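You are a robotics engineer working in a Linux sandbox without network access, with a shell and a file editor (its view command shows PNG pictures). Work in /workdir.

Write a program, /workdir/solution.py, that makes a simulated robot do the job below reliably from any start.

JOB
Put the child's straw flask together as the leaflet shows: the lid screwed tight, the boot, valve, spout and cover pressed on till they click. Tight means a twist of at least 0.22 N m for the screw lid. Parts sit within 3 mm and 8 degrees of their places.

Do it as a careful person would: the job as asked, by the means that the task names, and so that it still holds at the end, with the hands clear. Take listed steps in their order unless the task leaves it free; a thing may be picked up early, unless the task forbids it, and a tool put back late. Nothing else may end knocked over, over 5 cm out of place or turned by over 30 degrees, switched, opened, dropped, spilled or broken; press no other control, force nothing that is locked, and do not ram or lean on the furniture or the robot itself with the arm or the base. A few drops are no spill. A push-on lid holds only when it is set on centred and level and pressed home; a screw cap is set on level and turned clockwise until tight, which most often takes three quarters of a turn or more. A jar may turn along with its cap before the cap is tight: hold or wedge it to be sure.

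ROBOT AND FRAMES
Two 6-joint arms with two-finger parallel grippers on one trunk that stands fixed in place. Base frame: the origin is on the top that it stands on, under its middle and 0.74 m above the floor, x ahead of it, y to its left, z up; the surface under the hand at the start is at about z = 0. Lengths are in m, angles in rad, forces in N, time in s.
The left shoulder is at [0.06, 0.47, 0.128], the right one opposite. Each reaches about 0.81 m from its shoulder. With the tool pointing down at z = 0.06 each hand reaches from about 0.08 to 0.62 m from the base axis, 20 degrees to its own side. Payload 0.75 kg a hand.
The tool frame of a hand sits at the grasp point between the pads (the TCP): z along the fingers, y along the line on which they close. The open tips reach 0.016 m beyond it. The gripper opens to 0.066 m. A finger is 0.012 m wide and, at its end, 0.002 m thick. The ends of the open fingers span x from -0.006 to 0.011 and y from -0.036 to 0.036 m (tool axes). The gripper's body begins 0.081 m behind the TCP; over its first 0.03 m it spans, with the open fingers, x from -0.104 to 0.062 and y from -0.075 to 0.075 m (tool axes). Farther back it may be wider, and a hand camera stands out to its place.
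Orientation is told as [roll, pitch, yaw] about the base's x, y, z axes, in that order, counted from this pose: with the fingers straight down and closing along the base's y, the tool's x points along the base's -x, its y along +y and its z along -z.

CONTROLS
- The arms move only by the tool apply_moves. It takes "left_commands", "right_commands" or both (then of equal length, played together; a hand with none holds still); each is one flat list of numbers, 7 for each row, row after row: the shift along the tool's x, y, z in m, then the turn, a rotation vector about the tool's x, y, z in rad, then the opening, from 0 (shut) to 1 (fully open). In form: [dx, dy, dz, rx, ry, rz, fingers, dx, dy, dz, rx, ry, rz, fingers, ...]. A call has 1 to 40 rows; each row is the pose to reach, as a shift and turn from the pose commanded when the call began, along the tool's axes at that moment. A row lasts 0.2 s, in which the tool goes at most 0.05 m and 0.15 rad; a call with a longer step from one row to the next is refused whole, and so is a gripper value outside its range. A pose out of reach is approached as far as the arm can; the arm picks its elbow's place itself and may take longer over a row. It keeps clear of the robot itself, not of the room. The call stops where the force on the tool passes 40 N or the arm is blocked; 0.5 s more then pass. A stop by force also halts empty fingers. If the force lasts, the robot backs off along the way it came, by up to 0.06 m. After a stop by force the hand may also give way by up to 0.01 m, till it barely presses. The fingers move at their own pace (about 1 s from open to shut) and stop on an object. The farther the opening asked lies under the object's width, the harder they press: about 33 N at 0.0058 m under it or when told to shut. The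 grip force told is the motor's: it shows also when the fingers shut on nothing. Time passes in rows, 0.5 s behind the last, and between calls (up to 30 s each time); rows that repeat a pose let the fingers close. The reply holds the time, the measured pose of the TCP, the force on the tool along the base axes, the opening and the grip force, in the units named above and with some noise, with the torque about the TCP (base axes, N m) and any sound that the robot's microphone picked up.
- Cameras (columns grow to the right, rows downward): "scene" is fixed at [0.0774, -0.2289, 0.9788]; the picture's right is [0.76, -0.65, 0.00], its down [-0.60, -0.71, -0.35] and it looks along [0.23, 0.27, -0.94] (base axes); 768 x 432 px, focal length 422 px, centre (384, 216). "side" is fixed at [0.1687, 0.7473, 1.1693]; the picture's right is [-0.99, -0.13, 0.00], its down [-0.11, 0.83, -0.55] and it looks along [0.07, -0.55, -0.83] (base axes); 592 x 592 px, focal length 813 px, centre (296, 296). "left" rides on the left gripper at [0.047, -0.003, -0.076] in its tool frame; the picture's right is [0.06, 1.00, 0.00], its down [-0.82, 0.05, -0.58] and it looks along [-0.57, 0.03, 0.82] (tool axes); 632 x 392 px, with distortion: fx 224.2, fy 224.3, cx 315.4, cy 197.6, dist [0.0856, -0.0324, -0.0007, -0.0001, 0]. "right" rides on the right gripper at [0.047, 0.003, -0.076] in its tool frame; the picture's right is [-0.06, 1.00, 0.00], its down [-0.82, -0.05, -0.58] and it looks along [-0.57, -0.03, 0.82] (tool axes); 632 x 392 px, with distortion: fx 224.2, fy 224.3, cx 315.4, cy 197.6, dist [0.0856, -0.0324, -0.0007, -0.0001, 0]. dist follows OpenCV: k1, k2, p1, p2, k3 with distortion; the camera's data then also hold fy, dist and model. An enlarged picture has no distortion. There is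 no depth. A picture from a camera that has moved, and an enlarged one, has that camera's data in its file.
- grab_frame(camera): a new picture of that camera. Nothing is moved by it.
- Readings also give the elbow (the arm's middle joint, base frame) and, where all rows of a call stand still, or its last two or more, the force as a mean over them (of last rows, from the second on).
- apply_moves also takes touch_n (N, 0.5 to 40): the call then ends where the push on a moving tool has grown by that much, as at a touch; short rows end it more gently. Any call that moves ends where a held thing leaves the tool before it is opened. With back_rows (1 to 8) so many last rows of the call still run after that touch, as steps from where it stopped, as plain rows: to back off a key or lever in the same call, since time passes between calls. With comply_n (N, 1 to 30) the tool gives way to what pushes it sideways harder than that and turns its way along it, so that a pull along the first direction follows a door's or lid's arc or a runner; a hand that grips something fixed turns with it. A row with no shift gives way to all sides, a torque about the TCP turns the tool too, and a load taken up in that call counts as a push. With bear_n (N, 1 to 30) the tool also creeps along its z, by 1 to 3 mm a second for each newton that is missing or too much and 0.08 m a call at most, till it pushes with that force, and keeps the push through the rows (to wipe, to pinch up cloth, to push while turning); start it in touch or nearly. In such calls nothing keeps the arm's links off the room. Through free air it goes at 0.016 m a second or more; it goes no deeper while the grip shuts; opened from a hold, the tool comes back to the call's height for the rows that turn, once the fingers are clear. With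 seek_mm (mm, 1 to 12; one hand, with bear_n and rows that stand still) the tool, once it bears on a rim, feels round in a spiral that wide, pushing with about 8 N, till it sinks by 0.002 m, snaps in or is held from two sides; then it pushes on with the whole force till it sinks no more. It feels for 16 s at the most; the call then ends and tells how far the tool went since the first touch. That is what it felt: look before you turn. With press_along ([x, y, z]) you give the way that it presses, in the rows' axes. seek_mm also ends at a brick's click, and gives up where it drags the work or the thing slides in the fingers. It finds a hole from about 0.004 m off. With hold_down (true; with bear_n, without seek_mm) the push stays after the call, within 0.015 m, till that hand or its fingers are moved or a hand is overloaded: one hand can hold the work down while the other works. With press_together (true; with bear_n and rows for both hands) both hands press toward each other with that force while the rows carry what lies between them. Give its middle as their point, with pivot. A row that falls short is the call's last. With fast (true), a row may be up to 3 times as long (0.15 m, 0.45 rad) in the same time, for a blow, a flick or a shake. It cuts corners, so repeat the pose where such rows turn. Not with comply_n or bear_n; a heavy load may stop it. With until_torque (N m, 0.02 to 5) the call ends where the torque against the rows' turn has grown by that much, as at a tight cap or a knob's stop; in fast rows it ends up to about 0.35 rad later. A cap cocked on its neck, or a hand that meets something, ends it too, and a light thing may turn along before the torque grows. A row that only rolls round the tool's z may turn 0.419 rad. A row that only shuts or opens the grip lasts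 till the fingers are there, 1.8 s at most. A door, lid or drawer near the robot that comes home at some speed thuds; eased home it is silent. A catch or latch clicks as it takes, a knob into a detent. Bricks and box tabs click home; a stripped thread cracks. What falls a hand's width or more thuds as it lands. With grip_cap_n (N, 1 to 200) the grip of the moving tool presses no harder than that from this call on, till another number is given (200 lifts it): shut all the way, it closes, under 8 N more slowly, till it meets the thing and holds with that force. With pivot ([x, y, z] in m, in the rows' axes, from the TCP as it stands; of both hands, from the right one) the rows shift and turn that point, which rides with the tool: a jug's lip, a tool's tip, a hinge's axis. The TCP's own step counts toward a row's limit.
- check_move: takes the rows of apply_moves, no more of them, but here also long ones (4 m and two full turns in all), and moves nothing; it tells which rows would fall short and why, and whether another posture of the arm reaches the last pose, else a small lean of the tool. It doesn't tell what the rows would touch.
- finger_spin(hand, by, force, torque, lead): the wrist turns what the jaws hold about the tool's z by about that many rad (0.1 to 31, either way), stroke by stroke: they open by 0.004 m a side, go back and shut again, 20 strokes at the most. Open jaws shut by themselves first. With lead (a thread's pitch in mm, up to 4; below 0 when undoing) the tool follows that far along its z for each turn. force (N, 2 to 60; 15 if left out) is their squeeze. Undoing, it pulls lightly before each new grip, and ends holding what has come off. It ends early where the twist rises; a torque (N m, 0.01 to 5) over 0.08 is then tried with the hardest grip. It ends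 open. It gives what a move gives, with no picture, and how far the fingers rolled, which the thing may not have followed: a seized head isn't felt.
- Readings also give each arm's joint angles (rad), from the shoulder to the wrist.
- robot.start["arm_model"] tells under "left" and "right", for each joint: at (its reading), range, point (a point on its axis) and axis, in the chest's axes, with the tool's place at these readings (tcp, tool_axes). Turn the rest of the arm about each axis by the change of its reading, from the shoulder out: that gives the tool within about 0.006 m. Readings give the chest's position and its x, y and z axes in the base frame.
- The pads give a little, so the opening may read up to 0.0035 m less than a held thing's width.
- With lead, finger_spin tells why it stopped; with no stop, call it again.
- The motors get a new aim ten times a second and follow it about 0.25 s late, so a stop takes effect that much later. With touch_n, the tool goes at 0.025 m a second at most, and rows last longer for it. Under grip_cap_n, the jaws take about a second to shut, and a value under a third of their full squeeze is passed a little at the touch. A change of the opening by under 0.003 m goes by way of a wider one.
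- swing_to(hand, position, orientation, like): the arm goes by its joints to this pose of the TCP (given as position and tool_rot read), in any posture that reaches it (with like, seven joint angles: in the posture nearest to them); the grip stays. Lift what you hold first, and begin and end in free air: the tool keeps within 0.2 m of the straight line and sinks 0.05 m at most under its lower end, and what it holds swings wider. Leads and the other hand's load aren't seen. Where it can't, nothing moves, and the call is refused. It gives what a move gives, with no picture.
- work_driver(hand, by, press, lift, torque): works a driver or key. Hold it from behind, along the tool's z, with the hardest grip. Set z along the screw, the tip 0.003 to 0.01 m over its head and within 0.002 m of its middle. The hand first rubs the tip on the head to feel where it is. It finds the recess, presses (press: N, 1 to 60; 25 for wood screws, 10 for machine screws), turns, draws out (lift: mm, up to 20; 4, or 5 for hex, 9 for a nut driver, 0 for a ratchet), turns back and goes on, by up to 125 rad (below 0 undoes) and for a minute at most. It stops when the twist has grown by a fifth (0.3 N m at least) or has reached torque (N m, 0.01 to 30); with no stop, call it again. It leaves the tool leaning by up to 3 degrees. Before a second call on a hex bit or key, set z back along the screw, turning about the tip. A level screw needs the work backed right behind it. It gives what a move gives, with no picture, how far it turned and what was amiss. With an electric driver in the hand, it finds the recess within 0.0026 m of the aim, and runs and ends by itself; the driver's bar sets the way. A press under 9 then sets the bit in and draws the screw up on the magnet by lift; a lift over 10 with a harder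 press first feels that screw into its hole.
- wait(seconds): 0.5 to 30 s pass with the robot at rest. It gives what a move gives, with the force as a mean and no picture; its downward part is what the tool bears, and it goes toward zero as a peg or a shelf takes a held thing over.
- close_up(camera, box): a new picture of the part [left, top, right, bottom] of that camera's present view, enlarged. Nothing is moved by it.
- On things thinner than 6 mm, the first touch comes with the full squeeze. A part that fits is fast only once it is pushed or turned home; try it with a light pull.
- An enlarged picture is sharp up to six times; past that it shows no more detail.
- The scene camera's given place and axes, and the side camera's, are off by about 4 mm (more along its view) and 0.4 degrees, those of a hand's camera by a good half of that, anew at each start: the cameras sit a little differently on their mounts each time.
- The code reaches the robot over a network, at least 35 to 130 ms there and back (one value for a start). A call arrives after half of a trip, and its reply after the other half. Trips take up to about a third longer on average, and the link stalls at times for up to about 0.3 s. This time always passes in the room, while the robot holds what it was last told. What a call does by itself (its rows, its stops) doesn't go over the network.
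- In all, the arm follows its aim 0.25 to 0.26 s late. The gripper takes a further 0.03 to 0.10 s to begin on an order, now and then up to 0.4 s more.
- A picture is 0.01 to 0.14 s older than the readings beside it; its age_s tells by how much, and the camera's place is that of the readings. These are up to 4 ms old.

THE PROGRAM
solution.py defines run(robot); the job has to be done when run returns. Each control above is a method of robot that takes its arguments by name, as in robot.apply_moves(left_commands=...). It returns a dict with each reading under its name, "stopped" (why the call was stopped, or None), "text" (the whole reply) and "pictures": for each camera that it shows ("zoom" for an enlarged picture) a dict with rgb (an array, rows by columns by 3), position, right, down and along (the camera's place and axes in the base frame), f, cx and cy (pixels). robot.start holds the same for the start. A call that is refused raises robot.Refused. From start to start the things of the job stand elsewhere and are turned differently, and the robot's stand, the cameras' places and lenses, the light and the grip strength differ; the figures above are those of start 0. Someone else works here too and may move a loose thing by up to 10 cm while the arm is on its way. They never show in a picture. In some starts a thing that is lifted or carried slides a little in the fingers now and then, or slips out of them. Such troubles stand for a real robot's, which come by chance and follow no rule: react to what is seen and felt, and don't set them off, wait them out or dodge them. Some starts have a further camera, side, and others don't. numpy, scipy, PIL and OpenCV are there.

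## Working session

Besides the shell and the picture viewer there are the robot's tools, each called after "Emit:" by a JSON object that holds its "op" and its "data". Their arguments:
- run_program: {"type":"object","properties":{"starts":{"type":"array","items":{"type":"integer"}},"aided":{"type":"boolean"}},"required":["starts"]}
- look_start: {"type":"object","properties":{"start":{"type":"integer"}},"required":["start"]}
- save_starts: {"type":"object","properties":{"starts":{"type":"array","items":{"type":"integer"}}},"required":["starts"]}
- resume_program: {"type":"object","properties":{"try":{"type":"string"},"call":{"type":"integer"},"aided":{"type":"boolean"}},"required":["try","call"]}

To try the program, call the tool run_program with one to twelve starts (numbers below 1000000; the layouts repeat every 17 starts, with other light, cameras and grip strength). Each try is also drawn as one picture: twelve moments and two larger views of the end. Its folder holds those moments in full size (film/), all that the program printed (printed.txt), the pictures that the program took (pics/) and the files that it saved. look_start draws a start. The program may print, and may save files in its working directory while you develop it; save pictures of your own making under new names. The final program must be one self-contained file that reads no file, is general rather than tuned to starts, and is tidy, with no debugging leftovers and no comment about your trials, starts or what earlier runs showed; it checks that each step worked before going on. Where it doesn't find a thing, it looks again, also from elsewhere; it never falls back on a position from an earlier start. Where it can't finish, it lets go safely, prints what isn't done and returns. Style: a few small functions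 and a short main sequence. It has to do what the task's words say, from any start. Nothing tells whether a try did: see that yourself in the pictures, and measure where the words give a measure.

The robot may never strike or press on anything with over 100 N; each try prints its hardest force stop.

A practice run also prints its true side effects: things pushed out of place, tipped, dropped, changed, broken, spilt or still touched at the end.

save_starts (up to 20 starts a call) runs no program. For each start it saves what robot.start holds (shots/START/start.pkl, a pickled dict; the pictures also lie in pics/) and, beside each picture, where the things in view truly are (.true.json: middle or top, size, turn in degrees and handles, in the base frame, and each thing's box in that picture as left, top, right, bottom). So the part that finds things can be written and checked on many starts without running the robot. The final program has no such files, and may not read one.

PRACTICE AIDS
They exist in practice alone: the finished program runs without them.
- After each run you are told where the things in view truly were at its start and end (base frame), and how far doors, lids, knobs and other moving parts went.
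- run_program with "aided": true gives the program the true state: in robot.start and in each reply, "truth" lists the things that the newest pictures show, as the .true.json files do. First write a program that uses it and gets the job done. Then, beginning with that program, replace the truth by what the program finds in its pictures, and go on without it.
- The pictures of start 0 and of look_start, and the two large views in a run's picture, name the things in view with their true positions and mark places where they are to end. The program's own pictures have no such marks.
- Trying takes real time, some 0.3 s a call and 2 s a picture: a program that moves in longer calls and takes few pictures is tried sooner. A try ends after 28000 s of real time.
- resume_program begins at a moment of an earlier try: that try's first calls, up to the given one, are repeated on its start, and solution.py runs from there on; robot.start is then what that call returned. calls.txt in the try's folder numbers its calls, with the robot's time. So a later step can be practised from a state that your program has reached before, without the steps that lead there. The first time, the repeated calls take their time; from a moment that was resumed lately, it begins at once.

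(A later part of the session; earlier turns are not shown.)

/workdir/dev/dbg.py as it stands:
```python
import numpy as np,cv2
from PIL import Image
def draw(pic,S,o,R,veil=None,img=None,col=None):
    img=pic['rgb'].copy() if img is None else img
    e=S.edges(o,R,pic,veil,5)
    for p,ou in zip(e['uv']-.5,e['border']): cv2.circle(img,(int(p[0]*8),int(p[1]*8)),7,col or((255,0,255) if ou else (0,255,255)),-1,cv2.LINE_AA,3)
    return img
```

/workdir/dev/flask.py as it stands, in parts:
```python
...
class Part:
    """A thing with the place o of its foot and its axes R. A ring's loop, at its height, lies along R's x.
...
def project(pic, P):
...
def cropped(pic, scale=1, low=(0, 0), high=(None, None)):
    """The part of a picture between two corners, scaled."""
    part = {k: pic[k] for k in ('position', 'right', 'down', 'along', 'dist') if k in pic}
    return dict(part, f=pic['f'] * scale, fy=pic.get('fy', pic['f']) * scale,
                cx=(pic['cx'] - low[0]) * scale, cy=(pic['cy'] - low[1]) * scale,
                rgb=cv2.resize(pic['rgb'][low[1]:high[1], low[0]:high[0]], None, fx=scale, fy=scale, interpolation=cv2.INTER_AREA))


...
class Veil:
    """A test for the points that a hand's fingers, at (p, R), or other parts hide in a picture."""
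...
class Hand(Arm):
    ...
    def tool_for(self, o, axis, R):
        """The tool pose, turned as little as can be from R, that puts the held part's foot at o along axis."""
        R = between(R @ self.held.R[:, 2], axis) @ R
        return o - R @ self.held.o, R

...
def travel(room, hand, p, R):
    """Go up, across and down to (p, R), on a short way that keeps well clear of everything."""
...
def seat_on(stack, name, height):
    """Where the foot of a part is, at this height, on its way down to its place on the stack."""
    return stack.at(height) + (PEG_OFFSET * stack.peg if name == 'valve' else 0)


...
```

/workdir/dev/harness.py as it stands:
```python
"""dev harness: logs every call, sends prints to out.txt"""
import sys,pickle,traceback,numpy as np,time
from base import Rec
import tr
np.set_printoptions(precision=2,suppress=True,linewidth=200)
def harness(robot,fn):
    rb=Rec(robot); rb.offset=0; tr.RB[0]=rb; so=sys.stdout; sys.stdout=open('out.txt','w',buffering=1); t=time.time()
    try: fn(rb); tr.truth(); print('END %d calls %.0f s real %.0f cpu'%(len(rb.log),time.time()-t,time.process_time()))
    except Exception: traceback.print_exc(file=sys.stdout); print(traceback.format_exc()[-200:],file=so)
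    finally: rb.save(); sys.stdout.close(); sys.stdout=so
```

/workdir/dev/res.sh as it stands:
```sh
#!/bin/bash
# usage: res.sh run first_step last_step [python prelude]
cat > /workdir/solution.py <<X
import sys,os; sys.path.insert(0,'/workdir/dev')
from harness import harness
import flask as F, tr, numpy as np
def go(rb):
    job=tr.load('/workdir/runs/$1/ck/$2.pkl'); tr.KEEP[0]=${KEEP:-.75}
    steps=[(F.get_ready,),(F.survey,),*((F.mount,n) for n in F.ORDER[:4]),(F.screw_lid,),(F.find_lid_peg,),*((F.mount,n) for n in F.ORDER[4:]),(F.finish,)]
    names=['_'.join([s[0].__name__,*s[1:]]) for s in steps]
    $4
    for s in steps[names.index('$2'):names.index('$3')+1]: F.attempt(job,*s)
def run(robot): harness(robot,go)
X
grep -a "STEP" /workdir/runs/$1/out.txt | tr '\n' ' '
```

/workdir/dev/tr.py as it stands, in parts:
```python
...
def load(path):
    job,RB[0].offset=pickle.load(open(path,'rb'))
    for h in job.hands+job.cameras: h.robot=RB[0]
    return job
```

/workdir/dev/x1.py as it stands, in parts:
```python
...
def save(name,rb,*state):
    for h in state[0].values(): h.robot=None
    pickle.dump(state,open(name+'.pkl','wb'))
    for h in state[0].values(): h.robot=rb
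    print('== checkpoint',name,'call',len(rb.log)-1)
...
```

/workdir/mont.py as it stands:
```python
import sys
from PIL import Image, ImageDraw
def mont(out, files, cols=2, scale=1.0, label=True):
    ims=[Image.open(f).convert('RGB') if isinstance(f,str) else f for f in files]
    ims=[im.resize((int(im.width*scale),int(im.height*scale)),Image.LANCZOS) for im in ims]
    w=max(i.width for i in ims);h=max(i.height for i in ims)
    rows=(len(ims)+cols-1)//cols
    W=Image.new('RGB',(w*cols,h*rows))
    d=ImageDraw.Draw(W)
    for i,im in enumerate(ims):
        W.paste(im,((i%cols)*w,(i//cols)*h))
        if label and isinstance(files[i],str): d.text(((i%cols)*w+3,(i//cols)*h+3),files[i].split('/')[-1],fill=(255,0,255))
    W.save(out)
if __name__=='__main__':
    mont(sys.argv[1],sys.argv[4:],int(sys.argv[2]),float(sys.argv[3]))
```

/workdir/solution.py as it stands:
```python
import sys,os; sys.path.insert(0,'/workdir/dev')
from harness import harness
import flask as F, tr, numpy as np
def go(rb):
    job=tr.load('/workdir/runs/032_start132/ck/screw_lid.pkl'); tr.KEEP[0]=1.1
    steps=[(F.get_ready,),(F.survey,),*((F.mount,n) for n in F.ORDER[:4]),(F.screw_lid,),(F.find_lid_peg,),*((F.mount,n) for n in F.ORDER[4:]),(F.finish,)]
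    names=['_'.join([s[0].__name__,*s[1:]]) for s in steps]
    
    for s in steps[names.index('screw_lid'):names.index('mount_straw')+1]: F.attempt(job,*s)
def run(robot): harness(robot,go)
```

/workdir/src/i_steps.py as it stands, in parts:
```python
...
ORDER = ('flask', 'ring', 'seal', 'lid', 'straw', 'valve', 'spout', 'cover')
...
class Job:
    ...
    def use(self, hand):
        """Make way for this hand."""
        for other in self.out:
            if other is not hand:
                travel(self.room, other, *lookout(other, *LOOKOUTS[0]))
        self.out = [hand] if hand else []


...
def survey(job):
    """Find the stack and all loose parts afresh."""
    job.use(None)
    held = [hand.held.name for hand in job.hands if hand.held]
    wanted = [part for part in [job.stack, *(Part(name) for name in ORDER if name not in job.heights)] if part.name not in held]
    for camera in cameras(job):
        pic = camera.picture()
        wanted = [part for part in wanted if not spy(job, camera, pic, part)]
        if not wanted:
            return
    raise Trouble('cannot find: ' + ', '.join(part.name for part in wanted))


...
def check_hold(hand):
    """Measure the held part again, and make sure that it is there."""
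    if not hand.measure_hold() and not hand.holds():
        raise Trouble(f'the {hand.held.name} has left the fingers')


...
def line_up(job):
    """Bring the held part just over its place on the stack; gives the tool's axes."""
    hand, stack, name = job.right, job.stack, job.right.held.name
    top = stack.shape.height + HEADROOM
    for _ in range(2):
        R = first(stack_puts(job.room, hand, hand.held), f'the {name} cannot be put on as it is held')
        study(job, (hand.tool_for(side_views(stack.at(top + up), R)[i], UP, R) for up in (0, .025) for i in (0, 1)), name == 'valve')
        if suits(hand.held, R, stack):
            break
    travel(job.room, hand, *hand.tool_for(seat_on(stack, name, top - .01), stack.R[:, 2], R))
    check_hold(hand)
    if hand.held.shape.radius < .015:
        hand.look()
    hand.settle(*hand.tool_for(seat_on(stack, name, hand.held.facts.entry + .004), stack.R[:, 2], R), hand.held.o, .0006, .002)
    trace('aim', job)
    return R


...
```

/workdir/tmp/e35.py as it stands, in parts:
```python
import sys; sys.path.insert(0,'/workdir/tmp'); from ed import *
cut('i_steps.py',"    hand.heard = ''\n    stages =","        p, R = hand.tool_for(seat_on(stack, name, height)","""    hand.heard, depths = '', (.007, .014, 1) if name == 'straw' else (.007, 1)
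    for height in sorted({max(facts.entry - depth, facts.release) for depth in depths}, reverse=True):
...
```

```bash
cd /workdir; cut -c1-190 runs/034_start132/out.txt; cat tmp/dry.txt
```

```text
   truth flask(233,-136,4) lid(233,-136,112)
== STEP screw_lid c183 t=276
 site [240.0,-140.0,0.0] []
 look#1 c185 r stack 0.83 [-0.7,1.5,-1.1,-3.2,-1.2] s15 chi 1.4
 look#2 c187 r stack 0.87 [-0.2,0.2,-0.4,0.5,0.6] s4 chi 0.9
  settle x5 last [1.2,-0.5,0.7]
 SHUT c192 right stack [238.0,-139.0,0.0] pitch 0.01 q6 -2.8 F[-0.3, -1.7, 3.8] T[0.23, 0.04, 0.03] open 54.2 grip 33  
 look#3 c196 l stack 0.75 [-0.5,0.0,3.8,0.3,-28.9] s32 chi 2.4
 look#4 c198 l stack 0.81 [-0.9,0.3,-0.2,5.3,1.2] s7 chi 0.9
  settle x4 last [1.2,0.8,-0.2]
 look#5 c202 l stack 0.77 [-0.3,0.6,0.0,-1.6,-1.8] s5 chi 1.1
  settle x2 last [-1.6,0.1,-2.4]
 stroke c205 5.64 q6 2.84 z 131.8 F[1.5, 2.3, 5.8] T[-0.19, 0.0, 0.09] open 54.2 grip 32  
  settle x5 last [1.3,-0.1,1.1]
 stroke c215 11.28 q6 2.84 z 129.1 F[2.2, 2.2, 6.8] T[0.12, -0.01, 0.02] open 54.1 grip 33  
  settle x3 last [0.7,0.4,1.3]
 stroke c223 12.68 q6 -1.41 z 128.8 F[-1.1, -1.1, 0.1] T[0.08, -0.11, -0.24] open 54.7 grip 33  stopped in row 33 (right hand): the torque grew by the amount asked; t
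 stroke c224 12.68 q6 -1.41 z 128.9 F[-1.3, -1.3, -0.7] T[-0.02, -0.03, 0.2] open 54.7 grip 32  
 stroke c225 12.68 q6 -1.38 z 128.9 F[0.0, 1.1, -1.1] T[0.07, -0.1, 0.31] open 54.7 grip 33  
 stroke c226 12.68 q6 -1.35 z 128.8 F[0.4, 1.1, 1.6] T[0.01, -0.04, 0.38] open 54.7 grip 33  
 stroke c227 12.68 q6 -1.32 z 128.8 F[1.0, -0.5, 0.6] T[0.08, 0.01, 0.48] open 54.7 grip 33  
 look#6 c238 r stack 0.87 [0.9,-2.2,1.9,2.1,-0.1] s14 chi 1.6
 hold#7 c239 r lid 0.93 [-0.1,0.3,-1.5,1.7,5.8] s8
  sits lid [ 0.1  0.2 -1.2] 0.3
   truth flask(232,-138,4) lid(232,-138,106)
== STEP find_lid_peg c240 t=418
 look#8 c242 r stack 0.86 [-0.3,0.3,-0.7,0.8,0.2] s14 chi 0.4
 look#9 c244 r stack 0.85 [-0.3,-0.4,-0.1,-3.4,1.3] s4 chi 2.1
  peg 182 0.91 0.29
   truth flask(232,-138,4) lid(232,-138,106)
== STEP mount straw c245 t=424
 look#10 c247 r straw 0.98 [-3.0,5.4,-6.2,-7.6,-36.5] s21 chi 9.5
 look#11 c249 r straw 0.99 [0.2,-0.3,-0.9,-1.2,3.0] s6 chi 0.8
  settle x4 last [-0.2,0.1,1.4]
 SHUT c253 right straw [276.0,-465.0,4.0] pitch 0.04 q6 0.1 F[0.7, -0.6, 4.7] T[0.03, 0.01, 0.02] open 9.8 grip 33  
 hold#12 c256 r straw 1.00 [-2.2,-4.6,0.8,-32.9,24.7] s12
 look#13 c257 r stack 0.87 [1.2,-1.2,0.4,-0.4,-3.6] s14 chi 0.5
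 look#14 c259 r stack 0.89 [0.0,-0.0,-0.1,0.7,1.9] s5 chi 0.3
 hold#15 c261 r straw 0.98 [0.7,-0.6,-0.3,-1.2,-1.6] s12
 look#16 c262 r stack 0.85 [-0.2,0.1,0.1,1.7,-0.0] s4 chi 0.7
  settle x4 last [-0.1,-0.6,-2.0]
  AIM c266 centre true [0.9,-0.5] est [-0.3,0.1] dz true 92 est 90.0 tilt 1 tip est [-0.6,0.2] held [3.4,-0.4,7.4] [-0.04  0.   -1.  ]
 lower c267 0.137 [-0.1,-0.7,0.1] F[1.7, 3.0, 2.9] T[-0.1, 0.06, 0.05] open 9.6 grip 33  
 lower c268 0.13 [0.6,-0.7,3.6] F[1.9, 4.8, 2.2] T[-0.1, 0.04, 0.0] open 9.6 grip 33  
 lower c269 0.031 [0.3,-0.3,-1.4] F[2.0, 2.7, 6.7] T[-0.14, 0.06, 0.02] open 9.6 grip 33  
 look#17 c273 r stack 0.84 [0.2,-0.0,-0.2,3.1,0.0] s14 chi 0.4
 hold#18 c274 r straw 0.95 [1.5,3.3,-4.8,-1.3,2.7] s8
  sits straw [ 0.4  1.2 -0.6] 0.2
   truth boot(232,-138,0) ring(231,-138,94) seal(232,-138,112) straw(232,-138,21) flask(232,-138,4) lid(232,-138,106) valve(96,-100,0) spout(381,-206,0) cover(217,-244,0)
END 94 calls 425 s real 23 cpu
0 [ 197. -146.] 12s 1791 rows fla:r0.0 rin:l0.3 rin:r0.0 sea:l0.0 sea:r0.0 lid:l0.0 lid:r0.0 sta:r0.0 swing swing str:r0.0 val:l0.3 val:r0.0 spo:r0.3 cov:r0.0
1 [ 180. -160.] 10s 1786 rows sta:r0.2 fla:l0.0 fla:r0.0 rin:l0.0 rin:r0.0 sea:l0.0 sea:r0.0 lid:r0.0 sta:r0.0 swing swing str:r0.0 val:r0.3 spo:r0.0 cov:r0.0
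2 [ 180. -140.] 16s 1833 rows spo:r0.0 sta:r0.2 fla:l0.3 fla:r0.0 rin:l0.0 rin:r0.0 sea:r0.5 lid:r0.0 sta:r0.0 swing swing str:r0.0 val:r0.0 spo:r0.0 cov:r0.1
3 [ 267. -178.] 9s 1592 rows fla:r0.0 rin:l0.1 rin:r0.0 sea:l0.3 sea:r0.0 lid:r0.0 sta:r0.0 swing swing str:r0.0 val:r0.0 spo:r0.0 cov:r0.0
4 [ 180. -160.] 12s 1487 rows sta:r0.0 fla:r0.3 rin:l0.0 rin:r0.0 sea:r0.0 lid:r0.0 sta:r0.0 swing swing str:r0.0 val:r0.4 spo:r0.3 cov:r0.0
5 [ 240. -160.] 14s 1472 rows lid:r0.0 cov:r0.0 sta:r0.4 fla:r0.0 rin:r0.6 sea:r0.5 lid:r0.0 sta:r0.0 swing swing str:r0.0 val:r0.3 spo:r0.0 cov:r0.0
6 [ 180. -120.] 13s 1574 rows sta:r0.2 fla:l0.5 fla:r0.0 rin:r0.0 sea:r0.3 lid:r0.0 sta:r0.0 swing swing str:r0.0 val:r0.0 spo:r0.0 cov:r0.0
7 [180. -80.] 27s 1740 rows sta:r0.0 fla:r0.5 rin:l0.5 rin:r0.0 sea:l0.4 sea:r0.0 lid:r0.0 sta:r0.0 swing swing str:r0.0 val:r0.0 spo:r0.0 cov:r0.0
8 [200. -80.] 17s 1648 rows sta:l0.0 fla:r0.0 rin:l0.5 rin:r0.0 sea:r0.0 lid:r0.0 sta:r0.0 swing swing str:r0.0 val:r0.0 spo:r0.0 cov:r0.0
9 [ 220. -160.] 8s 1485 rows cov:r0.0 sta:r0.0 fla:r0.3 rin:l0.0 rin:r0.0 sea:r0.5 lid:r0.0 sta:r0.0 swing swing str:r0.0 val:r0.5 spo:r0.0 cov:r0.0
10 [ 300. -160.] 20s 1708 rows sta:r0.0 fla:r0.6 !2 rin:l0.5 rin:r0.0 sea:l0.4 sea:r0.0 lid:r0.5 sta:r0.0 swing swing str:r0.0 val:r0.0 spo:r0.3 cov:r0.0
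11 [ 160. -200.] 15s 1490 rows sta:r0.3 fla:r0.0 rin:r0.0 sea:l0.0 sea:r0.0 lid:r0.0 sta:r0.0 swing swing str:r0.0 val:r0.3 spo:r0.0 cov:r0.0
12 [ 277. -233.] 8s 1292 rows cov:r0.0 fla:r0.0 rin:r0.2 sea:r0.3 lid:r0.4 sta:r0.0 swing swing str:r0.0 val:r0.0 spo:r0.3 cov:r0.0
13 [ 240. -120.] 10s 1560 rows sta:r0.0 fla:r0.6 !2 rin:l0.0 rin:r0.0 sea:r0.3 lid:r0.0 sta:r0.0 swing swing str:r0.0 val:r0.0 spo:r0.0 cov:r0.0
14 [ 200. -120.] 11s 1640 rows sta:r0.0 fla:l0.0 fla:r0.0 rin:l0.3 rin:r0.0 sea:r0.3 lid:r0.0 sta:r0.0 swing swing str:r0.0 val:r0.3 spo:r0.0 cov:r0.0
15 [ 200. -140.] 13s 1685 rows sta:r0.0 fla:l0.4 fla:r0.0 rin:l0.5 rin:r0.0 sea:r0.0 lid:r0.0 sta:r0.0 swing swing str:r0.0 val:r0.6 spo:r0.0 cov:r0.2
16 [ 180. -180.] 21s 1724 rows cov:r0.0 sta:r0.0 fla:r0.0 rin:r0.5 sea:l0.0 sea:r0.0 lid:l0.0 lid:r0.0 sta:r0.0 swing swing str:r0.3 val:r0.3 spo:r0.3 cov:r0.0
```

```bash
cd /workdir; KEEP=1.1 dev/res.sh 032_start143 screw_lid mount_straw
```

```text
== STEP get_ready c1 t=0 == STEP survey c6 t=8 == STEP mount flask c20 t=8 == STEP mount ring c68 t=92 == STEP mount seal c116 t=221 == STEP mount lid c162 t=339 == STEP screw_lid c188 t=383 == STEP find_lid_peg c241 t=525 == STEP mount straw c248 t=537 == STEP finish c1087 t=2391 
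```

Emit:
{"op": "resume_program", "data": {"try": "runs/032_start143", "call": 188, "aided": true}}

```text
start 143: the program ran to its end; ended at 606 s after 96 calls; force stops 0; side effects: none; picture: runs/035_start143/film.png
truly, at the start (base frame, m): rubber flask boot middle [0.416, -0.168, 0.011], turned 33.0 degrees; carrying ring middle [0.256, 0.295, 0.005], turned -106.0 degrees; mouth seal middle [0.373, 0.141, 0.006], turned 86.0 degrees; drinking straw middle [0.371, -0.302, 0.07], turned 67.0 degrees; small steel flask middle [0.218, 0.097, 0.058], turned -160.0 degrees; screw lid middle [0.271, -0.166, 0.019], turned -74.0 degrees; air valve middle [0.346, -0.075, 0.006], turned -7.0 degrees; drinking spout middle [0.317, 0.007, 0.017], turned 98.0 degrees; spout cover middle [0.175, -0.226, 0.023], turned -57.0 degrees; straw holder middle [0.371, -0.302, 0.018], turned -107.0 degrees; straw flask leaflet middle [0.589, -0.083, 0.133], turned -90.0 degrees; round vase middle [0.61, -0.43, 0.095], turned -70.0 degrees
truly, at the end (base frame, m): rubber flask boot middle [0.178, -0.081, 0.011], turned -30.0 degrees; carrying ring middle [0.162, -0.087, 0.099], turned -157.0 degrees; mouth seal middle [0.178, -0.081, 0.118], turned -10.0 degrees; drinking straw middle [0.178, -0.081, 0.086], turned 105.0 degrees; small steel flask middle [0.178, -0.081, 0.062], turned -144.0 degrees; screw lid middle [0.178, -0.081, 0.125], turned -104.0 degrees; air valve middle [0.346, -0.075, 0.006], turned -7.0 degrees; drinking spout middle [0.317, 0.007, 0.017], turned 98.0 degrees; spout cover middle [0.175, -0.226, 0.023], turned -57.0 degrees; photo frame middle [0.633, 0.411, 0.104], turned -78.0 degrees; straw holder middle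 [0.37, -0.302, 0.018], turned -107.0 degrees
```

```bash
cd /workdir; cut -c1-170 runs/035_start143/out.txt | grep -v settle;  KEEP=1.1 dev/res.sh 032_start133 screw_lid mount_straw
```

```text
   truth flask(180,-79,4) lid(180,-79,112)
== STEP screw_lid c189 t=386
 site [180.0,-80.0,0.0] []
 look#1 c191 r stack 0.85 [-1.8,0.1,-1.7,-3.0,0.8] s14 chi 2.1
 look#2 c193 r stack 0.84 [0.9,-0.2,-0.1,1.4,0.7] s4 chi 3.2
 SHUT c198 right stack [178.0,-77.0,-0.0] pitch 0.01 q6 -2.8 F[1.8, 2.1, 11.0] T[-0.09, 0.05, 0.02] open 54.6 grip 33  
 look#3 c202 l stack 0.75 [-8.9,-7.1,0.6,-1.2,8.8] s24 chi 3.1
 look#4 c204 l stack 0.79 [0.4,1.0,0.4,15.2,6.3] s7 chi 4.8
 look#5 c208 l stack 0.80 [0.1,0.2,-0.6,-8.8,-4.4] s5 chi 4.6
 stroke c212 5.64 q6 2.82 z 134.0 F[0.8, 1.9, 7.7] T[-0.1, 0.08, 0.05] open 54.3 grip 32  
 stroke c220 11.29 q6 2.80 z 130.4 F[1.9, 4.9, 9.6] T[-0.1, 0.14, 0.05] open 54.9 grip 33  
 stroke c227 12.62 q6 -1.51 z 129.7 F[-0.7, 0.1, 5.3] T[-0.06, -0.03, -0.13] open 54.0 grip 33  stopped in row 30 (right hand): the torque grew by the amount asked; t
 stroke c228 12.62 q6 -1.50 z 129.8 F[-0.4, -1.7, 1.4] T[-0.06, 0.0, 0.22] open 54.0 grip 33  
 stroke c229 12.62 q6 -1.46 z 129.8 F[0.1, -1.7, 1.3] T[-0.09, -0.01, 0.31] open 54.0 grip 33  
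 stroke c230 12.62 q6 -1.44 z 129.7 F[0.6, -1.5, 1.4] T[-0.04, -0.02, 0.38] open 54.0 grip 33  
 stroke c231 12.62 q6 -1.40 z 129.8 F[-0.7, -1.0, 1.6] T[-0.05, 0.0, 0.46] open 54.0 grip 33  
 look#6 c242 r stack 0.82 [-1.5,-1.4,2.6,-0.8,2.8] s14 chi 2.4
 hold#7 c243 r lid 0.90 [-0.2,-0.1,-1.2,5.5,8.0] s8
  sits lid [-0.  -0.2 -1.1] 0.6
   truth flask(178,-80,4) lid(178,-80,106)
== STEP find_lid_peg c244 t=528
 look#8 c246 r stack 0.81 [-0.4,0.3,-1.0,2.0,-0.3] s14 chi 0.9
 look#9 c248 r stack 0.80 [0.2,-0.0,0.2,-0.7,1.6] s4 chi 0.4
  peg 56 0.94 0.43
   truth flask(178,-80,4) lid(178,-80,106)
== STEP mount straw c249 t=539
 look#10 c251 r straw 0.95 [12.7,-2.7,-9.6,16.5,-30.9] s21 chi 15.8
 look#11 c253 r straw 0.99 [4.3,2.6,-2.5,14.3,-23.0] s7 chi 5.2
 SHUT c259 right straw [377.0,-296.0,3.0] pitch 0.04 q6 -0.1 F[0.9, 0.1, 6.4] T[-0.05, 0.12, -0.03] open 9.5 grip 33  
 hold#12 c261 r straw 0.98 [-2.8,-5.0,0.8,-36.5,22.5] s12
 look#13 c262 r stack 0.75 [-0.1,-0.2,0.3,0.0,-2.5] s14 chi 0.1
 look#14 c264 r stack 0.77 [-0.2,0.2,0.9,3.6,3.2] s6 chi 1.2
 hold#15 c266 r straw 0.94 [2.0,2.1,-0.2,20.1,-9.5] s12
 look#16 c267 r stack 0.82 [-0.0,-0.3,0.1,1.3,-0.6] s4 chi 1.0
  AIM c271 centre true [2.8,-1.1] est [0.1,-0.5] dz true 90 est 87.7 tilt 1 tip est [0.5,-0.7] held [3.5,-0.2,7.2] [-0.02 -0.   -1.  ]
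 lower c272 0.137 [-0.2,-1.2,0.8] F[2.6, 8.4, 3.6] T[-0.06, 0.02, 0.01] open 9.5 grip 33  
 lower c273 0.13 [0.2,0.3,-0.2] F[3.3, 7.4, 2.7] T[-0.04, 0.0, -0.03] open 9.5 grip 33  
 lower c274 0.031 [-0.3,-2.6,-1.5] F[1.8, 4.3, 15.6] T[-0.23, 0.02, -0.01] open 9.5 grip 33  
 look#17 c278 r stack 0.75 [1.2,2.1,-0.9,16.8,-11.5] s14 chi 6.8
 hold#18 c279 r straw 0.00 [0.0,0.0,0.0,0.0,0.0] s8
 hold#19 c280 r straw 0.00 [0.0,0.0,0.0,0.0,0.0] s20
 look#20 c282 r stack 0.76 [-1.2,-1.7,-0.5,-3.5,0.8] s5 chi 7.8
 hold#21 c283 r straw 0.95 [-0.7,-0.2,-4.1,-5.9,24.6] s8
  sits straw [ 0.6  0.1 -0.7] 1.5
   truth boot(178,-81,0) ring(178,-80,94) seal(178,-81,112) straw(178,-81,21) flask(178,-81,4) lid(178,-81,106) valve(346,-75,0) spout(317,7,0) cover(175,-226,0)
END 97 calls 583 s real 40 cpu
== STEP get_ready c1 t=0 == STEP survey c6 t=7 == STEP mount flask c18 t=7 == STEP mount ring c73 t=113 == STEP mount seal c118 t=204 == STEP mount lid c146 t=254 == STEP screw_lid c174 t=299 == STEP find_lid_peg c268 t=541 == STEP mount straw c273 t=549 == STEP mount valve c301 t=602 == STEP mount spout c334 t=663 == STEP mount cover c358 t=705 == STEP finish c381 t=744 
```

```bash
cd /workdir; rm -f tmp/a.png; python3 mont.py tmp/a.png 2 1.0 runs/035_start143/v/01[2356].jpg; python3 -c "
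from PIL import Image
print(Image.open('/workdir/tmp/a.png').size)"
```

```text
(1264, 778)
```

View /workdir/tmp/a.png

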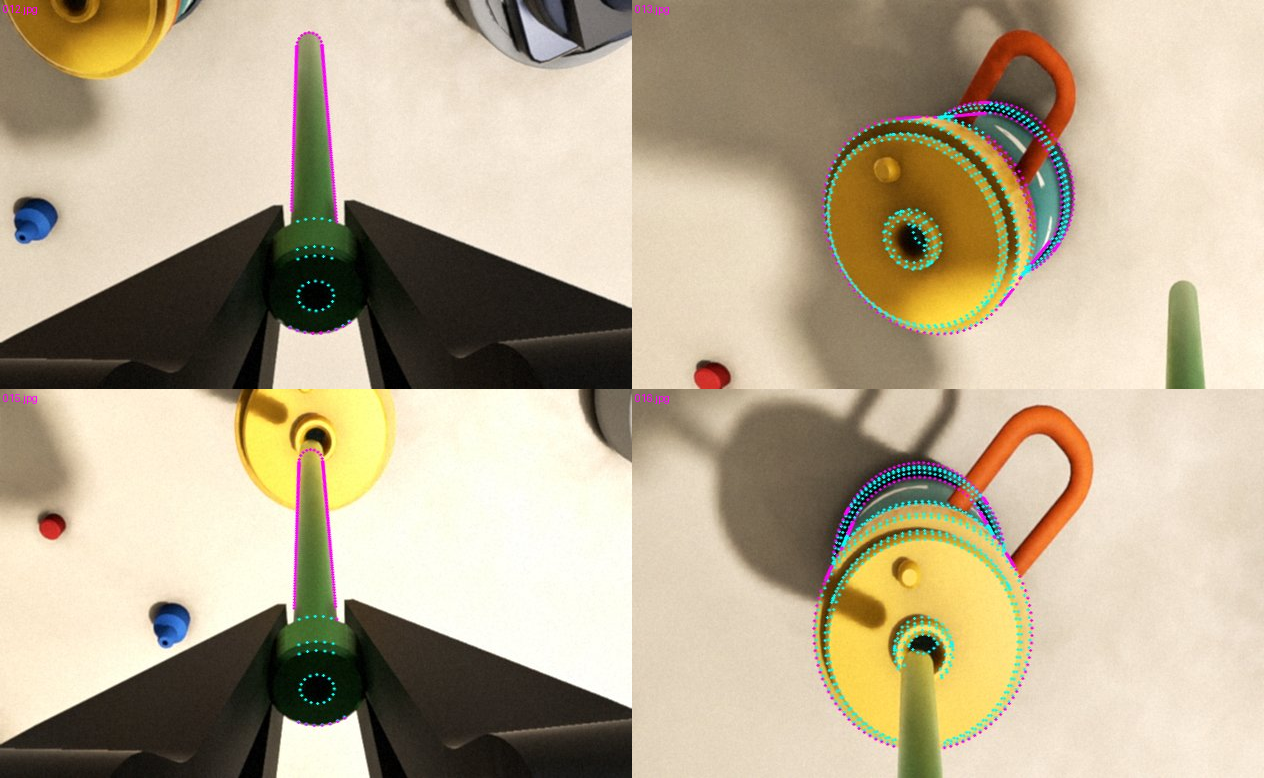

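```bash
cd /workdir; cat > tmp/e36.py <<'E'
import sys; sys.path.insert(0,'/workdir/tmp'); from ed import *
sub('i_steps.py',"""    travel(job.room, hand, *hand.tool_for(seat_on(stack, name, top - .01), stack.R[:, 2], R))
    check_hold(hand)
""","""    if name == 'straw':                                    # its tip stands out against the table, but not against the lid
        check_hold(hand)
    travel(job.room, hand, *hand.tool_for(seat_on(stack, name, top - .01), stack.R[:, 2], R))
    if name != 'straw':
        check_hold(hand)
""")
sub('i_steps.py','''    """Find the stack and all loose parts afresh."""
    job.use(None)
    held = [hand.held.name for hand in job.hands if hand.held]
    wanted = [part for part in [job.stack, *(Part(name) for name in ORDER if name not in job.heights)] if part.name not in held]
''','''    """Find the stack and all loose parts afresh; a straw that may be down in the lid shows only from near by, and is left."""
    job.use(None)
    known = [*job.heights, *(hand.held.name for hand in job.hands if hand.held)]
    known += [name for name, part in job.room.parts.items() if name == 'straw' and part.aloft]
    wanted = [part for part in (job.stack, *map(Part, ORDER)) if part.name not in known]
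''')
E
python3 tmp/e36.py; python3 dev/build.py; KEEP=1.1 dev/res.sh 032_start133 screw_lid mount_straw
```

```text
== STEP get_ready c1 t=0 == STEP survey c6 t=7 == STEP mount flask c18 t=7 == STEP mount ring c73 t=113 == STEP mount seal c118 t=204 == STEP mount lid c146 t=254 == STEP screw_lid c174 t=299 == STEP find_lid_peg c268 t=541 == STEP mount straw c273 t=549 == STEP mount valve c301 t=602 == STEP mount spout c334 t=663 == STEP mount cover c358 t=705 == STEP finish c381 t=744 
```

Emit:
{"op": "resume_program", "data": {"try": "runs/032_start133", "call": 174, "aided": true}}

```text
start 133: the program ran to its end; ended at 505 s after 92 calls; force stops 0; side effects: none; picture: runs/036_start133/film.png
truly, at the start (base frame, m): rubber flask boot middle [0.269, -0.059, 0.011], turned -96.0 degrees; carrying ring middle [0.583, 0.162, 0.005], turned -5.0 degrees; mouth seal middle [0.432, 0.033, 0.006], turned -58.0 degrees; drinking straw middle [0.277, -0.498, 0.07], turned 93.0 degrees; small steel flask middle [0.2, 0.27, 0.058], turned 163.0 degrees; screw lid middle [0.381, -0.146, 0.019], turned -46.0 degrees; air valve middle [0.409, -0.306, 0.006], turned -64.0 degrees; drinking spout middle [0.338, -0.329, 0.017], turned 66.0 degrees; spout cover middle [0.271, -0.22, 0.023], turned 43.0 degrees; straw flask leaflet middle [0.647, -0.17, 0.133], turned -85.0 degrees; photo frame middle [0.683, 0.311, 0.104], turned -78.0 degrees; straw holder middle [0.277, -0.498, 0.018], turned -81.0 degrees
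truly, at the end (base frame, m): rubber flask boot middle [0.204, -0.128, 0.011], turned -95.0 degrees; carrying ring middle [0.191, -0.14, 0.099], turned -138.0 degrees; mouth seal middle [0.204, -0.129, 0.118], turned -46.0 degrees; drinking straw middle [0.204, -0.129, 0.086], turned -172.0 degrees; small steel flask middle [0.204, -0.128, 0.062], turned 125.0 degrees; screw lid middle [0.204, -0.128, 0.125], turned -30.0 degrees; air valve middle [0.409, -0.306, 0.006], turned -64.0 degrees; drinking spout middle [0.338, -0.329, 0.017], turned 66.0 degrees; spout cover middle [0.271, -0.22, 0.023], turned 43.0 degrees; straw holder middle [0.276, -0.498, 0.018], turned -81.0 degrees
```

```bash
cd /workdir; cut -c1-150 runs/036_start133/out.txt | grep -v "settle\|look#"; cat dev/sum.py; ls dev; cat dev/inj*.py | head -50
```

```text
   truth flask(203,-124,4) lid(203,-124,112)
== STEP screw_lid c175 t=302
 site [200.0,-120.0,0.0] []
 SHUT c182 right stack [199.0,-124.0,0.0] pitch 0.01 q6 -2.8 F[-0.6, 0.3, 4.1] T[-0.13, 0.05, -0.05] open 54.8 grip 24  
 stroke c193 5.64 q6 2.81 z 131.4 F[0.7, 2.1, 7.9] T[-0.1, -0.04, 0.03] open 54.8 grip 24  
 stroke c201 11.28 q6 2.83 z 130.7 F[0.4, 3.5, -0.4] T[0.22, -0.11, 0.06] open 54.1 grip 24  
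 stroke c209 12.70 q6 -1.41 z 130.1 F[-1.3, -1.0, 6.0] T[-0.25, 0.11, -0.24] open 54.5 grip 24  stopped in row 33 (right hand): the torque grew by the
 stroke c210 12.70 q6 -1.41 z 130.2 F[-0.1, 1.0, 3.2] T[-0.23, 0.04, 0.18] open 54.5 grip 24  
 stroke c211 12.70 q6 -1.38 z 130.3 F[-0.8, -2.2, 1.7] T[-0.12, 0.09, 0.27] open 54.5 grip 24  
 stroke c212 12.70 q6 -1.35 z 130.3 F[0.0, 0.2, 3.1] T[-0.09, 0.03, 0.33] open 54.5 grip 23  
 stroke c213 12.70 q6 -1.32 z 130.2 F[1.4, -1.2, 2.6] T[-0.22, 0.04, 0.37] open 54.1 grip 23  
 stroke c214 12.70 q6 -1.28 z 130.3 F[0.3, -0.9, 0.6] T[-0.04, 0.04, 0.45] open 54.1 grip 24  
 hold#7 c226 r lid 0.90 [0.0,0.3,-1.4,0.1,5.3] s8
  sits lid [ 0.2  0.3 -1.2] 0.3
   truth flask(204,-128,4) lid(204,-128,106)
== STEP find_lid_peg c227 t=436
  peg 106 0.92 0.36
   truth flask(204,-128,4) lid(204,-128,106)
== STEP mount straw c232 t=444
 SHUT c243 right straw [278.0,-501.0,3.0] pitch 0.03 q6 0.2 F[-1.0, 0.8, 2.6] T[0.01, 0.03, 0.01] open 9.6 grip 24  
 hold#12 c246 r straw 1.00 [-3.2,-3.8,1.5,-25.5,21.3] s12
 hold#15 c250 r straw 0.98 [0.6,-0.4,-0.4,-2.3,0.9] s12
  AIM c257 centre true [2.2,0.1] est [0.1,-0.9] dz true 92 est 89.0 tilt 1 tip est [0.0,-0.7] held [3.7,-0.2,8.1] [-0.04 -0.01 -1.  ]
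 lower c258 0.137 [-0.5,0.1,0.7] F[1.9, 3.9, 1.9] T[-0.03, 0.05, 0.03] open 9.6 grip 24  
 lower c259 0.13 [-0.5,0.6,0.7] F[2.7, 5.7, 2.7] T[-0.07, -0.04, -0.01] open 9.6 grip 24  
 lower c260 0.031 [-1.1,-1.3,-1.6] F[1.2, 2.6, 8.1] T[-0.16, 0.15, -0.02] open 9.6 grip 24  
 hold#18 c265 r straw 0.95 [2.0,2.7,-4.2,-1.6,-4.5] s8
  sits straw [ 0.5  0.9 -0.6] 0.3
   truth boot(204,-128,0) ring(204,-129,94) seal(204,-129,112) straw(204,-129,21) flask(204,-128,4) lid(204,-128,106) valve(409,-306,0) spout(338,-329
END 93 calls 480 s real 25 cpu
"""summary of a run: python3 dev/sum.py 028"""
import sys,glob,re,pickle,numpy as np
for d in sorted(glob.glob('/workdir/runs/%s_*'%sys.argv[1]),key=lambda d:int(d.split('start')[1])):
    n=int(d.split('start')[1]); L=open(d+'/out.txt').read().split('\n'); step=''; ev=[]
    for i,l in enumerate(L):
        if l.startswith('== STEP'): step=' '.join(l.split()[2:-2]).replace('mount ','')
        if l.startswith('!! TROUBLE'): ev.append('   [%s %s] %s @%s'%(step,l.split()[2],L[i-1].split('  ')[-1][-110:],','.join(re.findall(r"'(\w+):",l)[2:5])))
    print('%d (L%d) %s | last step: %s'%(n,n%17,L[-2][:90],step)); 
    for e in ev[:int(sys.argv[2]) if len(sys.argv)>2 else 4]: print(e)
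    if len(ev)>4: print('   ... %d troubles'%len(ev))
__pycache__
base.py
build.py
bundle.py
bundle2.py
data.py
dbg.py
dry.py
dry2.py
flask.py
full.py
harness.py
inject.py
prof.py
res.sh
sum.py
tr.py
v2.py
vis.py
x1.py
"""practice only: let a carried part go in mid-move, to exercise the recovery"""
import os,numpy as np,flask as F,tr
def arm(plan):
    """plan: list of (part, n-th travel with it in the hand, share of the way)"""
    plan=list(plan); count={}; flag=[]
    travel=F.travel
    def hooked(room,hand,p,R):
        if hand.held:
            n=hand.held.name; count[n]=count.get(n,0)+1
            for item in plan:
                if item[0]==n and item[1]==count[n]: flag.append((hand,item[2]))
        try: travel(room,hand,p,R)
        finally: flag.clear()
    F.travel=hooked
    rb=tr.RB[0]; plain=rb.apply_moves
    def apply_moves(**k):
        if not flag: return plain(**k)
        hand,share=flag.pop(); key=hand.side+'_commands'; rows=np.array(k[key]).reshape(-1,7); i=int(len(rows)*share)
        rows=np.vstack([rows,rows[-1:],rows[-1:],rows[-1:]])[:i+3][:40]; rows[i:,6]=min(1,(hand.held.facts.width+.012)/.066)
        r=plain(**{key:rows.ravel().tolist()}); print('## DROPPED',hand.held.name,tr.c(),r[hand.side+'_position'],r.get('heard'))
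        r=plain(**{key:[0.]*14}); r['stopped']='the held thing left the tool'
        return r
    rb.apply_moves=apply_moves
def start(): return int(os.getcwd().split('start')[-1])
```

```bash
cd /workdir; cat > tmp/b1.py <<'E'
import glob,re,numpy as np,collections
D=collections.defaultdict(list)
for f in glob.glob('/workdir/runs/0[23][0-9]_*/out.txt'):
    if int(f.split('/')[3][:3])<28: continue
    prev=None
    for l in open(f):
        m=re.match(r' (look|hold)#\d+ c\d+ (\w) (\w+) ([\d.]+) \[([^\]]*)\] s(\d+)',l)
        if m and float(m[4])>.8:
            v=np.array(m[5].split(','),float); kind=m[1]+('_far' if m[1]=='look' and int(m[6])>=12 else '_sits' if m[6]=='8' and m[1]=='hold' else '')
            if kind=='hold' and prev!='shut': kind='hold2'
            D[m[3],kind].append(v[:3]); 
            if m[1]=='hold': prev=None
        if l.startswith(' SHUT'): prev='shut'
for k in sorted(D): a=np.array(D[k]); print(k,len(a),np.median(a,0).round(1),'sd z %.1f'%(1.48*np.median(abs(a[:,2]-np.median(a[:,2])))))
E
python3 tmp/b1.py
```

```text
('cover', 'hold') 58 [0.2 0.2 0. ] sd z 0.4
('cover', 'hold2') 41 [-0.1 -0.1 -0.2] sd z 0.3
('cover', 'look') 60 [-0.1  0.  -0. ] sd z 0.4
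('cover', 'look_far') 84 [-0.  -0.2 -0.3] sd z 0.7
('flask', 'hold') 58 [0.2 0.  0.3] sd z 0.4
('flask', 'hold2') 46 [ 0.  -0.2 -0.2] sd z 0.3
('flask', 'look') 68 [ 0.1 -0.4  0.2] sd z 0.4
('flask', 'look_far') 66 [-1.1  1.4  1. ] sd z 1.1
('lid', 'hold') 50 [0.1 0.1 0. ] sd z 0.4
('lid', 'hold2') 56 [-0.1 -0.2 -0.3] sd z 0.4
('lid', 'hold_sits') 68 [ 0.1  0.2 -1.4] sd z 0.6
('lid', 'look') 53 [-0.1  0.  -0.3] sd z 0.3
('lid', 'look_far') 58 [ 0.2 -0.2 -0.9] sd z 0.7
('ring', 'hold') 50 [0.  0.  0.2] sd z 0.8
('ring', 'hold2') 34 [ 0.  -0.  -0.3] sd z 0.4
('ring', 'hold_sits') 28 [ 0.   0.1 -0.4] sd z 0.1
('ring', 'look') 57 [-0.1 -0.1  0.2] sd z 0.4
('ring', 'look_far') 69 [ 0.8  0.7 -0.1] sd z 0.7
('seal', 'hold') 34 [ 0.1  0.  -0.2] sd z 0.4
('seal', 'hold2') 15 [-0.1 -0.2 -0.2] sd z 0.4
('seal', 'hold_sits') 4 [-0.8 -0.6  2.2] sd z 0.4
('seal', 'look') 40 [ 0.1  0.4 -0.1] sd z 0.2
('seal', 'look_far') 59 [ 0.1 -0.1  1. ] sd z 0.6
('spout', 'hold') 45 [0.2 0.2 0.2] sd z 0.4
('spout', 'hold2') 39 [ 0.  -0.1 -0.2] sd z 0.3
('spout', 'look') 49 [-0.1 -0.3  0.3] sd z 0.3
('spout', 'look_far') 112 [-0.1  0.   0. ] sd z 0.7
('stack', 'hold') 42 [ 0.2 -0.4  0.4] sd z 0.6
('stack', 'look') 478 [-0.1  0.   0.2] sd z 0.4
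('stack', 'look_far') 454 [-0.  -0.1 -0.1] sd z 1.0
('straw', 'hold') 48 [-1.8 -4.   0.9] sd z 0.6
('straw', 'hold2') 60 [ 0.4  0.  -0.8] sd z 1.0
('straw', 'hold_sits') 32 [ 2.   3.2 -4.7] sd z 0.3
('straw', 'look') 56 [ 2.   1.  -1.6] sd z 1.2
('straw', 'look_far') 64 [ 3.6  1.8 -6.9] sd z 2.5
('valve', 'hold') 45 [-0.1 -0.2  0.1] sd z 0.4
('valve', 'hold2') 45 [ 0.  -0.2 -0.2] sd z 0.3
('valve', 'look') 45 [ 0.  -0.2  0.5] sd z 0.4
('valve', 'look_far') 103 [ 0.4 -0.3 -0.4] sd z 1.8
```

```bash
cd /workdir; export OMP_NUM_THREADS=1 OPENBLAS_NUM_THREADS=1; cat > tmp/s1.py <<'E'
import sys,pickle; sys.path.insert(0,'/workdir/dev')
import flask as F, numpy as np, cv2
from dbg import draw
from PIL import Image
ims=[]
for f in ('034_start132/v/018','036_start133/v/018','035_start143/v/021'):
    pic,shape,o,R,spread,ds,lean,veil=pickle.load(open('/workdir/runs/%s.pkl'%f,'rb'))
    c=F.project(pic,(o+R[:,2]*.126)[None])[0].astype(int); h=60
    sub=F.cropped(pic,3.5,np.maximum(c-h,0),c+h)
    sub['rgb']=(255*(sub['rgb']/255.)**.6).astype(np.uint8)
    veil=F.Veil(sub,veil.parts)
    ims.append(np.vstack([cv2.resize(x,(420,420)) for x in (sub['rgb'],draw(sub,shape,o,R,veil))]))
Image.fromarray(np.hstack(ims)).save('/workdir/tmp/a.png')
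E
python3 tmp/s1.py
```

```text
(no output)
```

View /workdir/tmp/a.png

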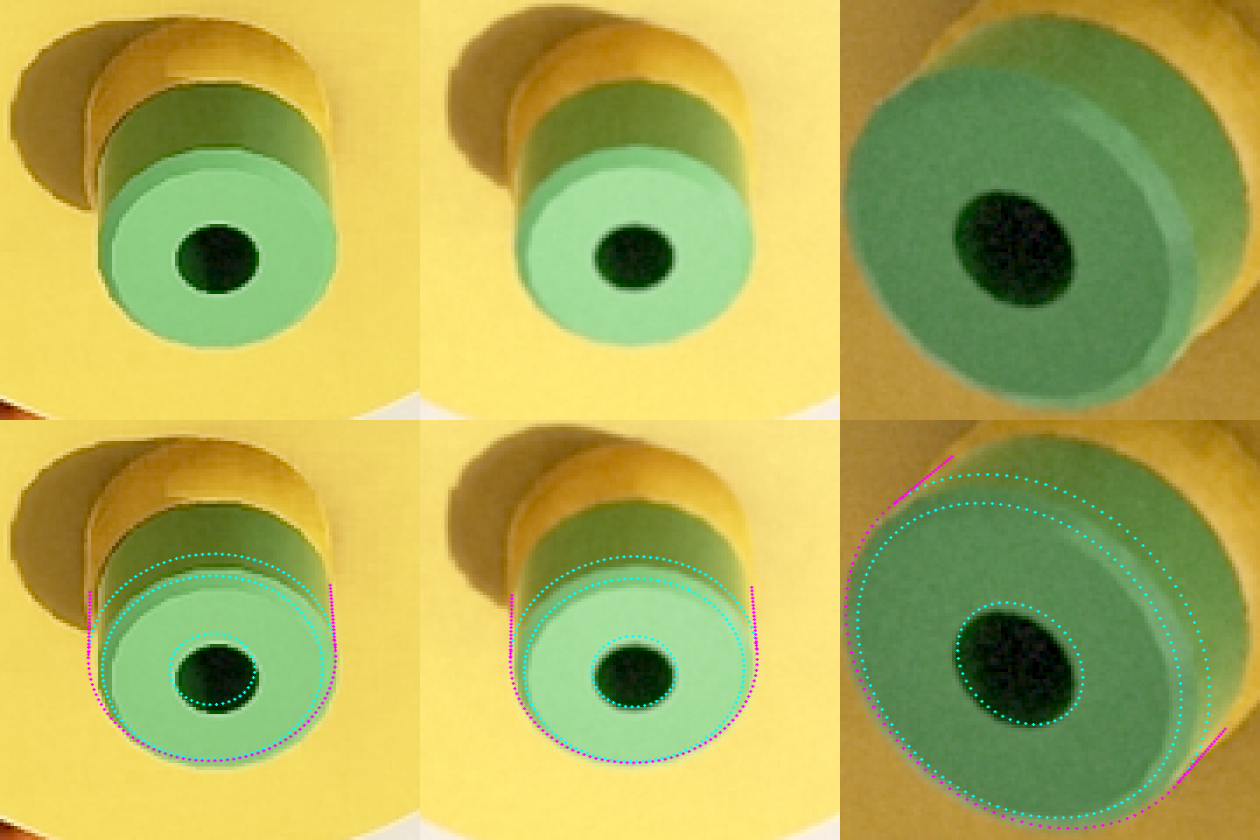

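```bash
cd /workdir; export OMP_NUM_THREADS=1 OPENBLAS_NUM_THREADS=1; cat > tmp/s2.py <<'E'
import sys,pickle; sys.path.insert(0,'/workdir/dev')
import flask as F, numpy as np, cv2
from scipy.optimize import minimize
def grad(pic):
    im=cv2.GaussianBlur(pic['rgb'].astype(np.float32),(0,0),1.)
    return np.sqrt((cv2.Sobel(im,-1,1,0)**2+cv2.Sobel(im,-1,0,1)**2).sum(2))
def strength(pic,g,c,r,z,a):
    P=np.column_stack([c[0]+r*np.cos(a),c[1]+r*np.sin(a),0*a+z]); uv=(F.project(pic,P)-.5).astype(np.float32)
    return cv2.remap(g,uv[None,:,0],uv[None,:,1],cv2.INTER_CUBIC).mean()
for f in ('034_start132/v/018','036_start133/v/018','035_start143/v/021'):
    pic,shape,o,R,*_=pickle.load(open('/workdir/runs/%s.pkl'%f,'rb')); g=grad(pic); top=o+R[:,2]*.13
    a=np.linspace(0,2*np.pi,90)
    best=max(((strength(pic,g,top[:2]+[x,y],r,top[2],a),x,y,r) for x in np.arange(-.0012,.0012,.0001) for y in np.arange(-.0012,.0012,.0001) for r in (.0022,.0023,.0024)))
    m=minimize(lambda v:-strength(pic,g,top[:2]+v[:2]/1e3,v[2]/1e3,top[2],a),np.array(best[1:])*1e3,method='Nelder-Mead').x
    c=top[:2]+m[:2]/1e3; face=np.arctan2(*(pic['position'][:2]-c)[::-1])
    print(f,'top z %.1f'%(top[2]*1e3),'dist %.0f'%(np.linalg.norm(pic['position']-top)*1e3),'bore',m.round(2))
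    def peaks(xs,v): v=np.array(v); return [(round(xs[i],2),int(v[i])) for i in range(1,len(v)-1) if v[i]>v[i-1] and v[i]>=v[i+1] and v[i]>8]
    rs=np.arange(5,8,.03)
    print('  top r near',peaks(rs,[strength(pic,g,c,r/1e3,top[2],face+np.linspace(-.7,.7,40)) for r in rs]))
    print('  top r far',peaks(rs,[strength(pic,g,c,r/1e3,top[2],face+np.pi+np.linspace(-.5,.5,40)) for r in rs]))
    print('  side r',peaks(rs,[np.mean([strength(pic,g,c,r/1e3,top[2]-dz,face+np.array([-1.55,1.55])) for dz in np.linspace(.0015,.005,15)]) for r in rs]))
    zs=np.arange(-10,1,.05)
    for r in (6.7,6.8): print('  z at r',r,peaks(zs,[strength(pic,g,c,r/1e3,top[2]+z/1e3,face+np.linspace(-.7,.7,40)) for z in zs]))
E
python3 tmp/s2.py
```

```text
034_start132/v/018 top z 151.2 dist 192 bore [0.14 0.73 2.31]
  top r near [(np.float64(5.99), 131), (np.float64(7.28), 265)]
  top r far [(np.float64(6.14), 348)]
  side r [(np.float64(5.75), 94), (np.float64(6.77), 367)]
  z at r 6.7 [(np.float64(-8.3), 388), (np.float64(-6.35), 16), (np.float64(-5.1), 15), (np.float64(-4.15), 16), (np.float64(-1.05), 274)]
  z at r 6.8 [(np.float64(-8.1), 387), (np.float64(-4.95), 15), (np.float64(-4.0), 16), (np.float64(-0.85), 274)]
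036_start133/v/018 top z 151.0 dist 191 bore [0.17 0.37 2.25]
  top r near [(np.float64(6.02), 172), (np.float64(7.34), 243)]
  top r far [(np.float64(6.14), 283)]
  side r [(np.float64(5.84), 98), (np.float64(6.77), 318)]
  z at r 6.7 [(np.float64(-8.3), 290), (np.float64(-4.55), 17), (np.float64(-1.1), 249)]
  z at r 6.8 [(np.float64(-8.1), 290), (np.float64(-4.35), 17), (np.float64(-0.95), 249)]
035_start143/v/021 top z 150.9 dist 183 bore [0.36 0.09 2.31]
  top r near [(np.float64(5.33), 8), (np.float64(5.99), 83), (np.float64(7.22), 70)]
  top r far [(np.float64(5.03), 9), (np.float64(6.11), 178), (np.float64(7.79), 12)]
  side r [(np.float64(5.84), 67), (np.float64(6.68), 166), (np.float64(7.73), 15)]
  z at r 6.7 [(np.float64(-8.5), 311), (np.float64(-5.15), 13), (np.float64(-4.35), 11), (np.float64(-3.8), 12), (np.float64(-1.15), 72)]
  z at r 6.8 [(np.float64(-9.85), 45), (np.float64(-8.25), 310), (np.float64(-5.0), 13), (np.float64(-3.4), 12), (np.float64(-0.95), 72)]
```

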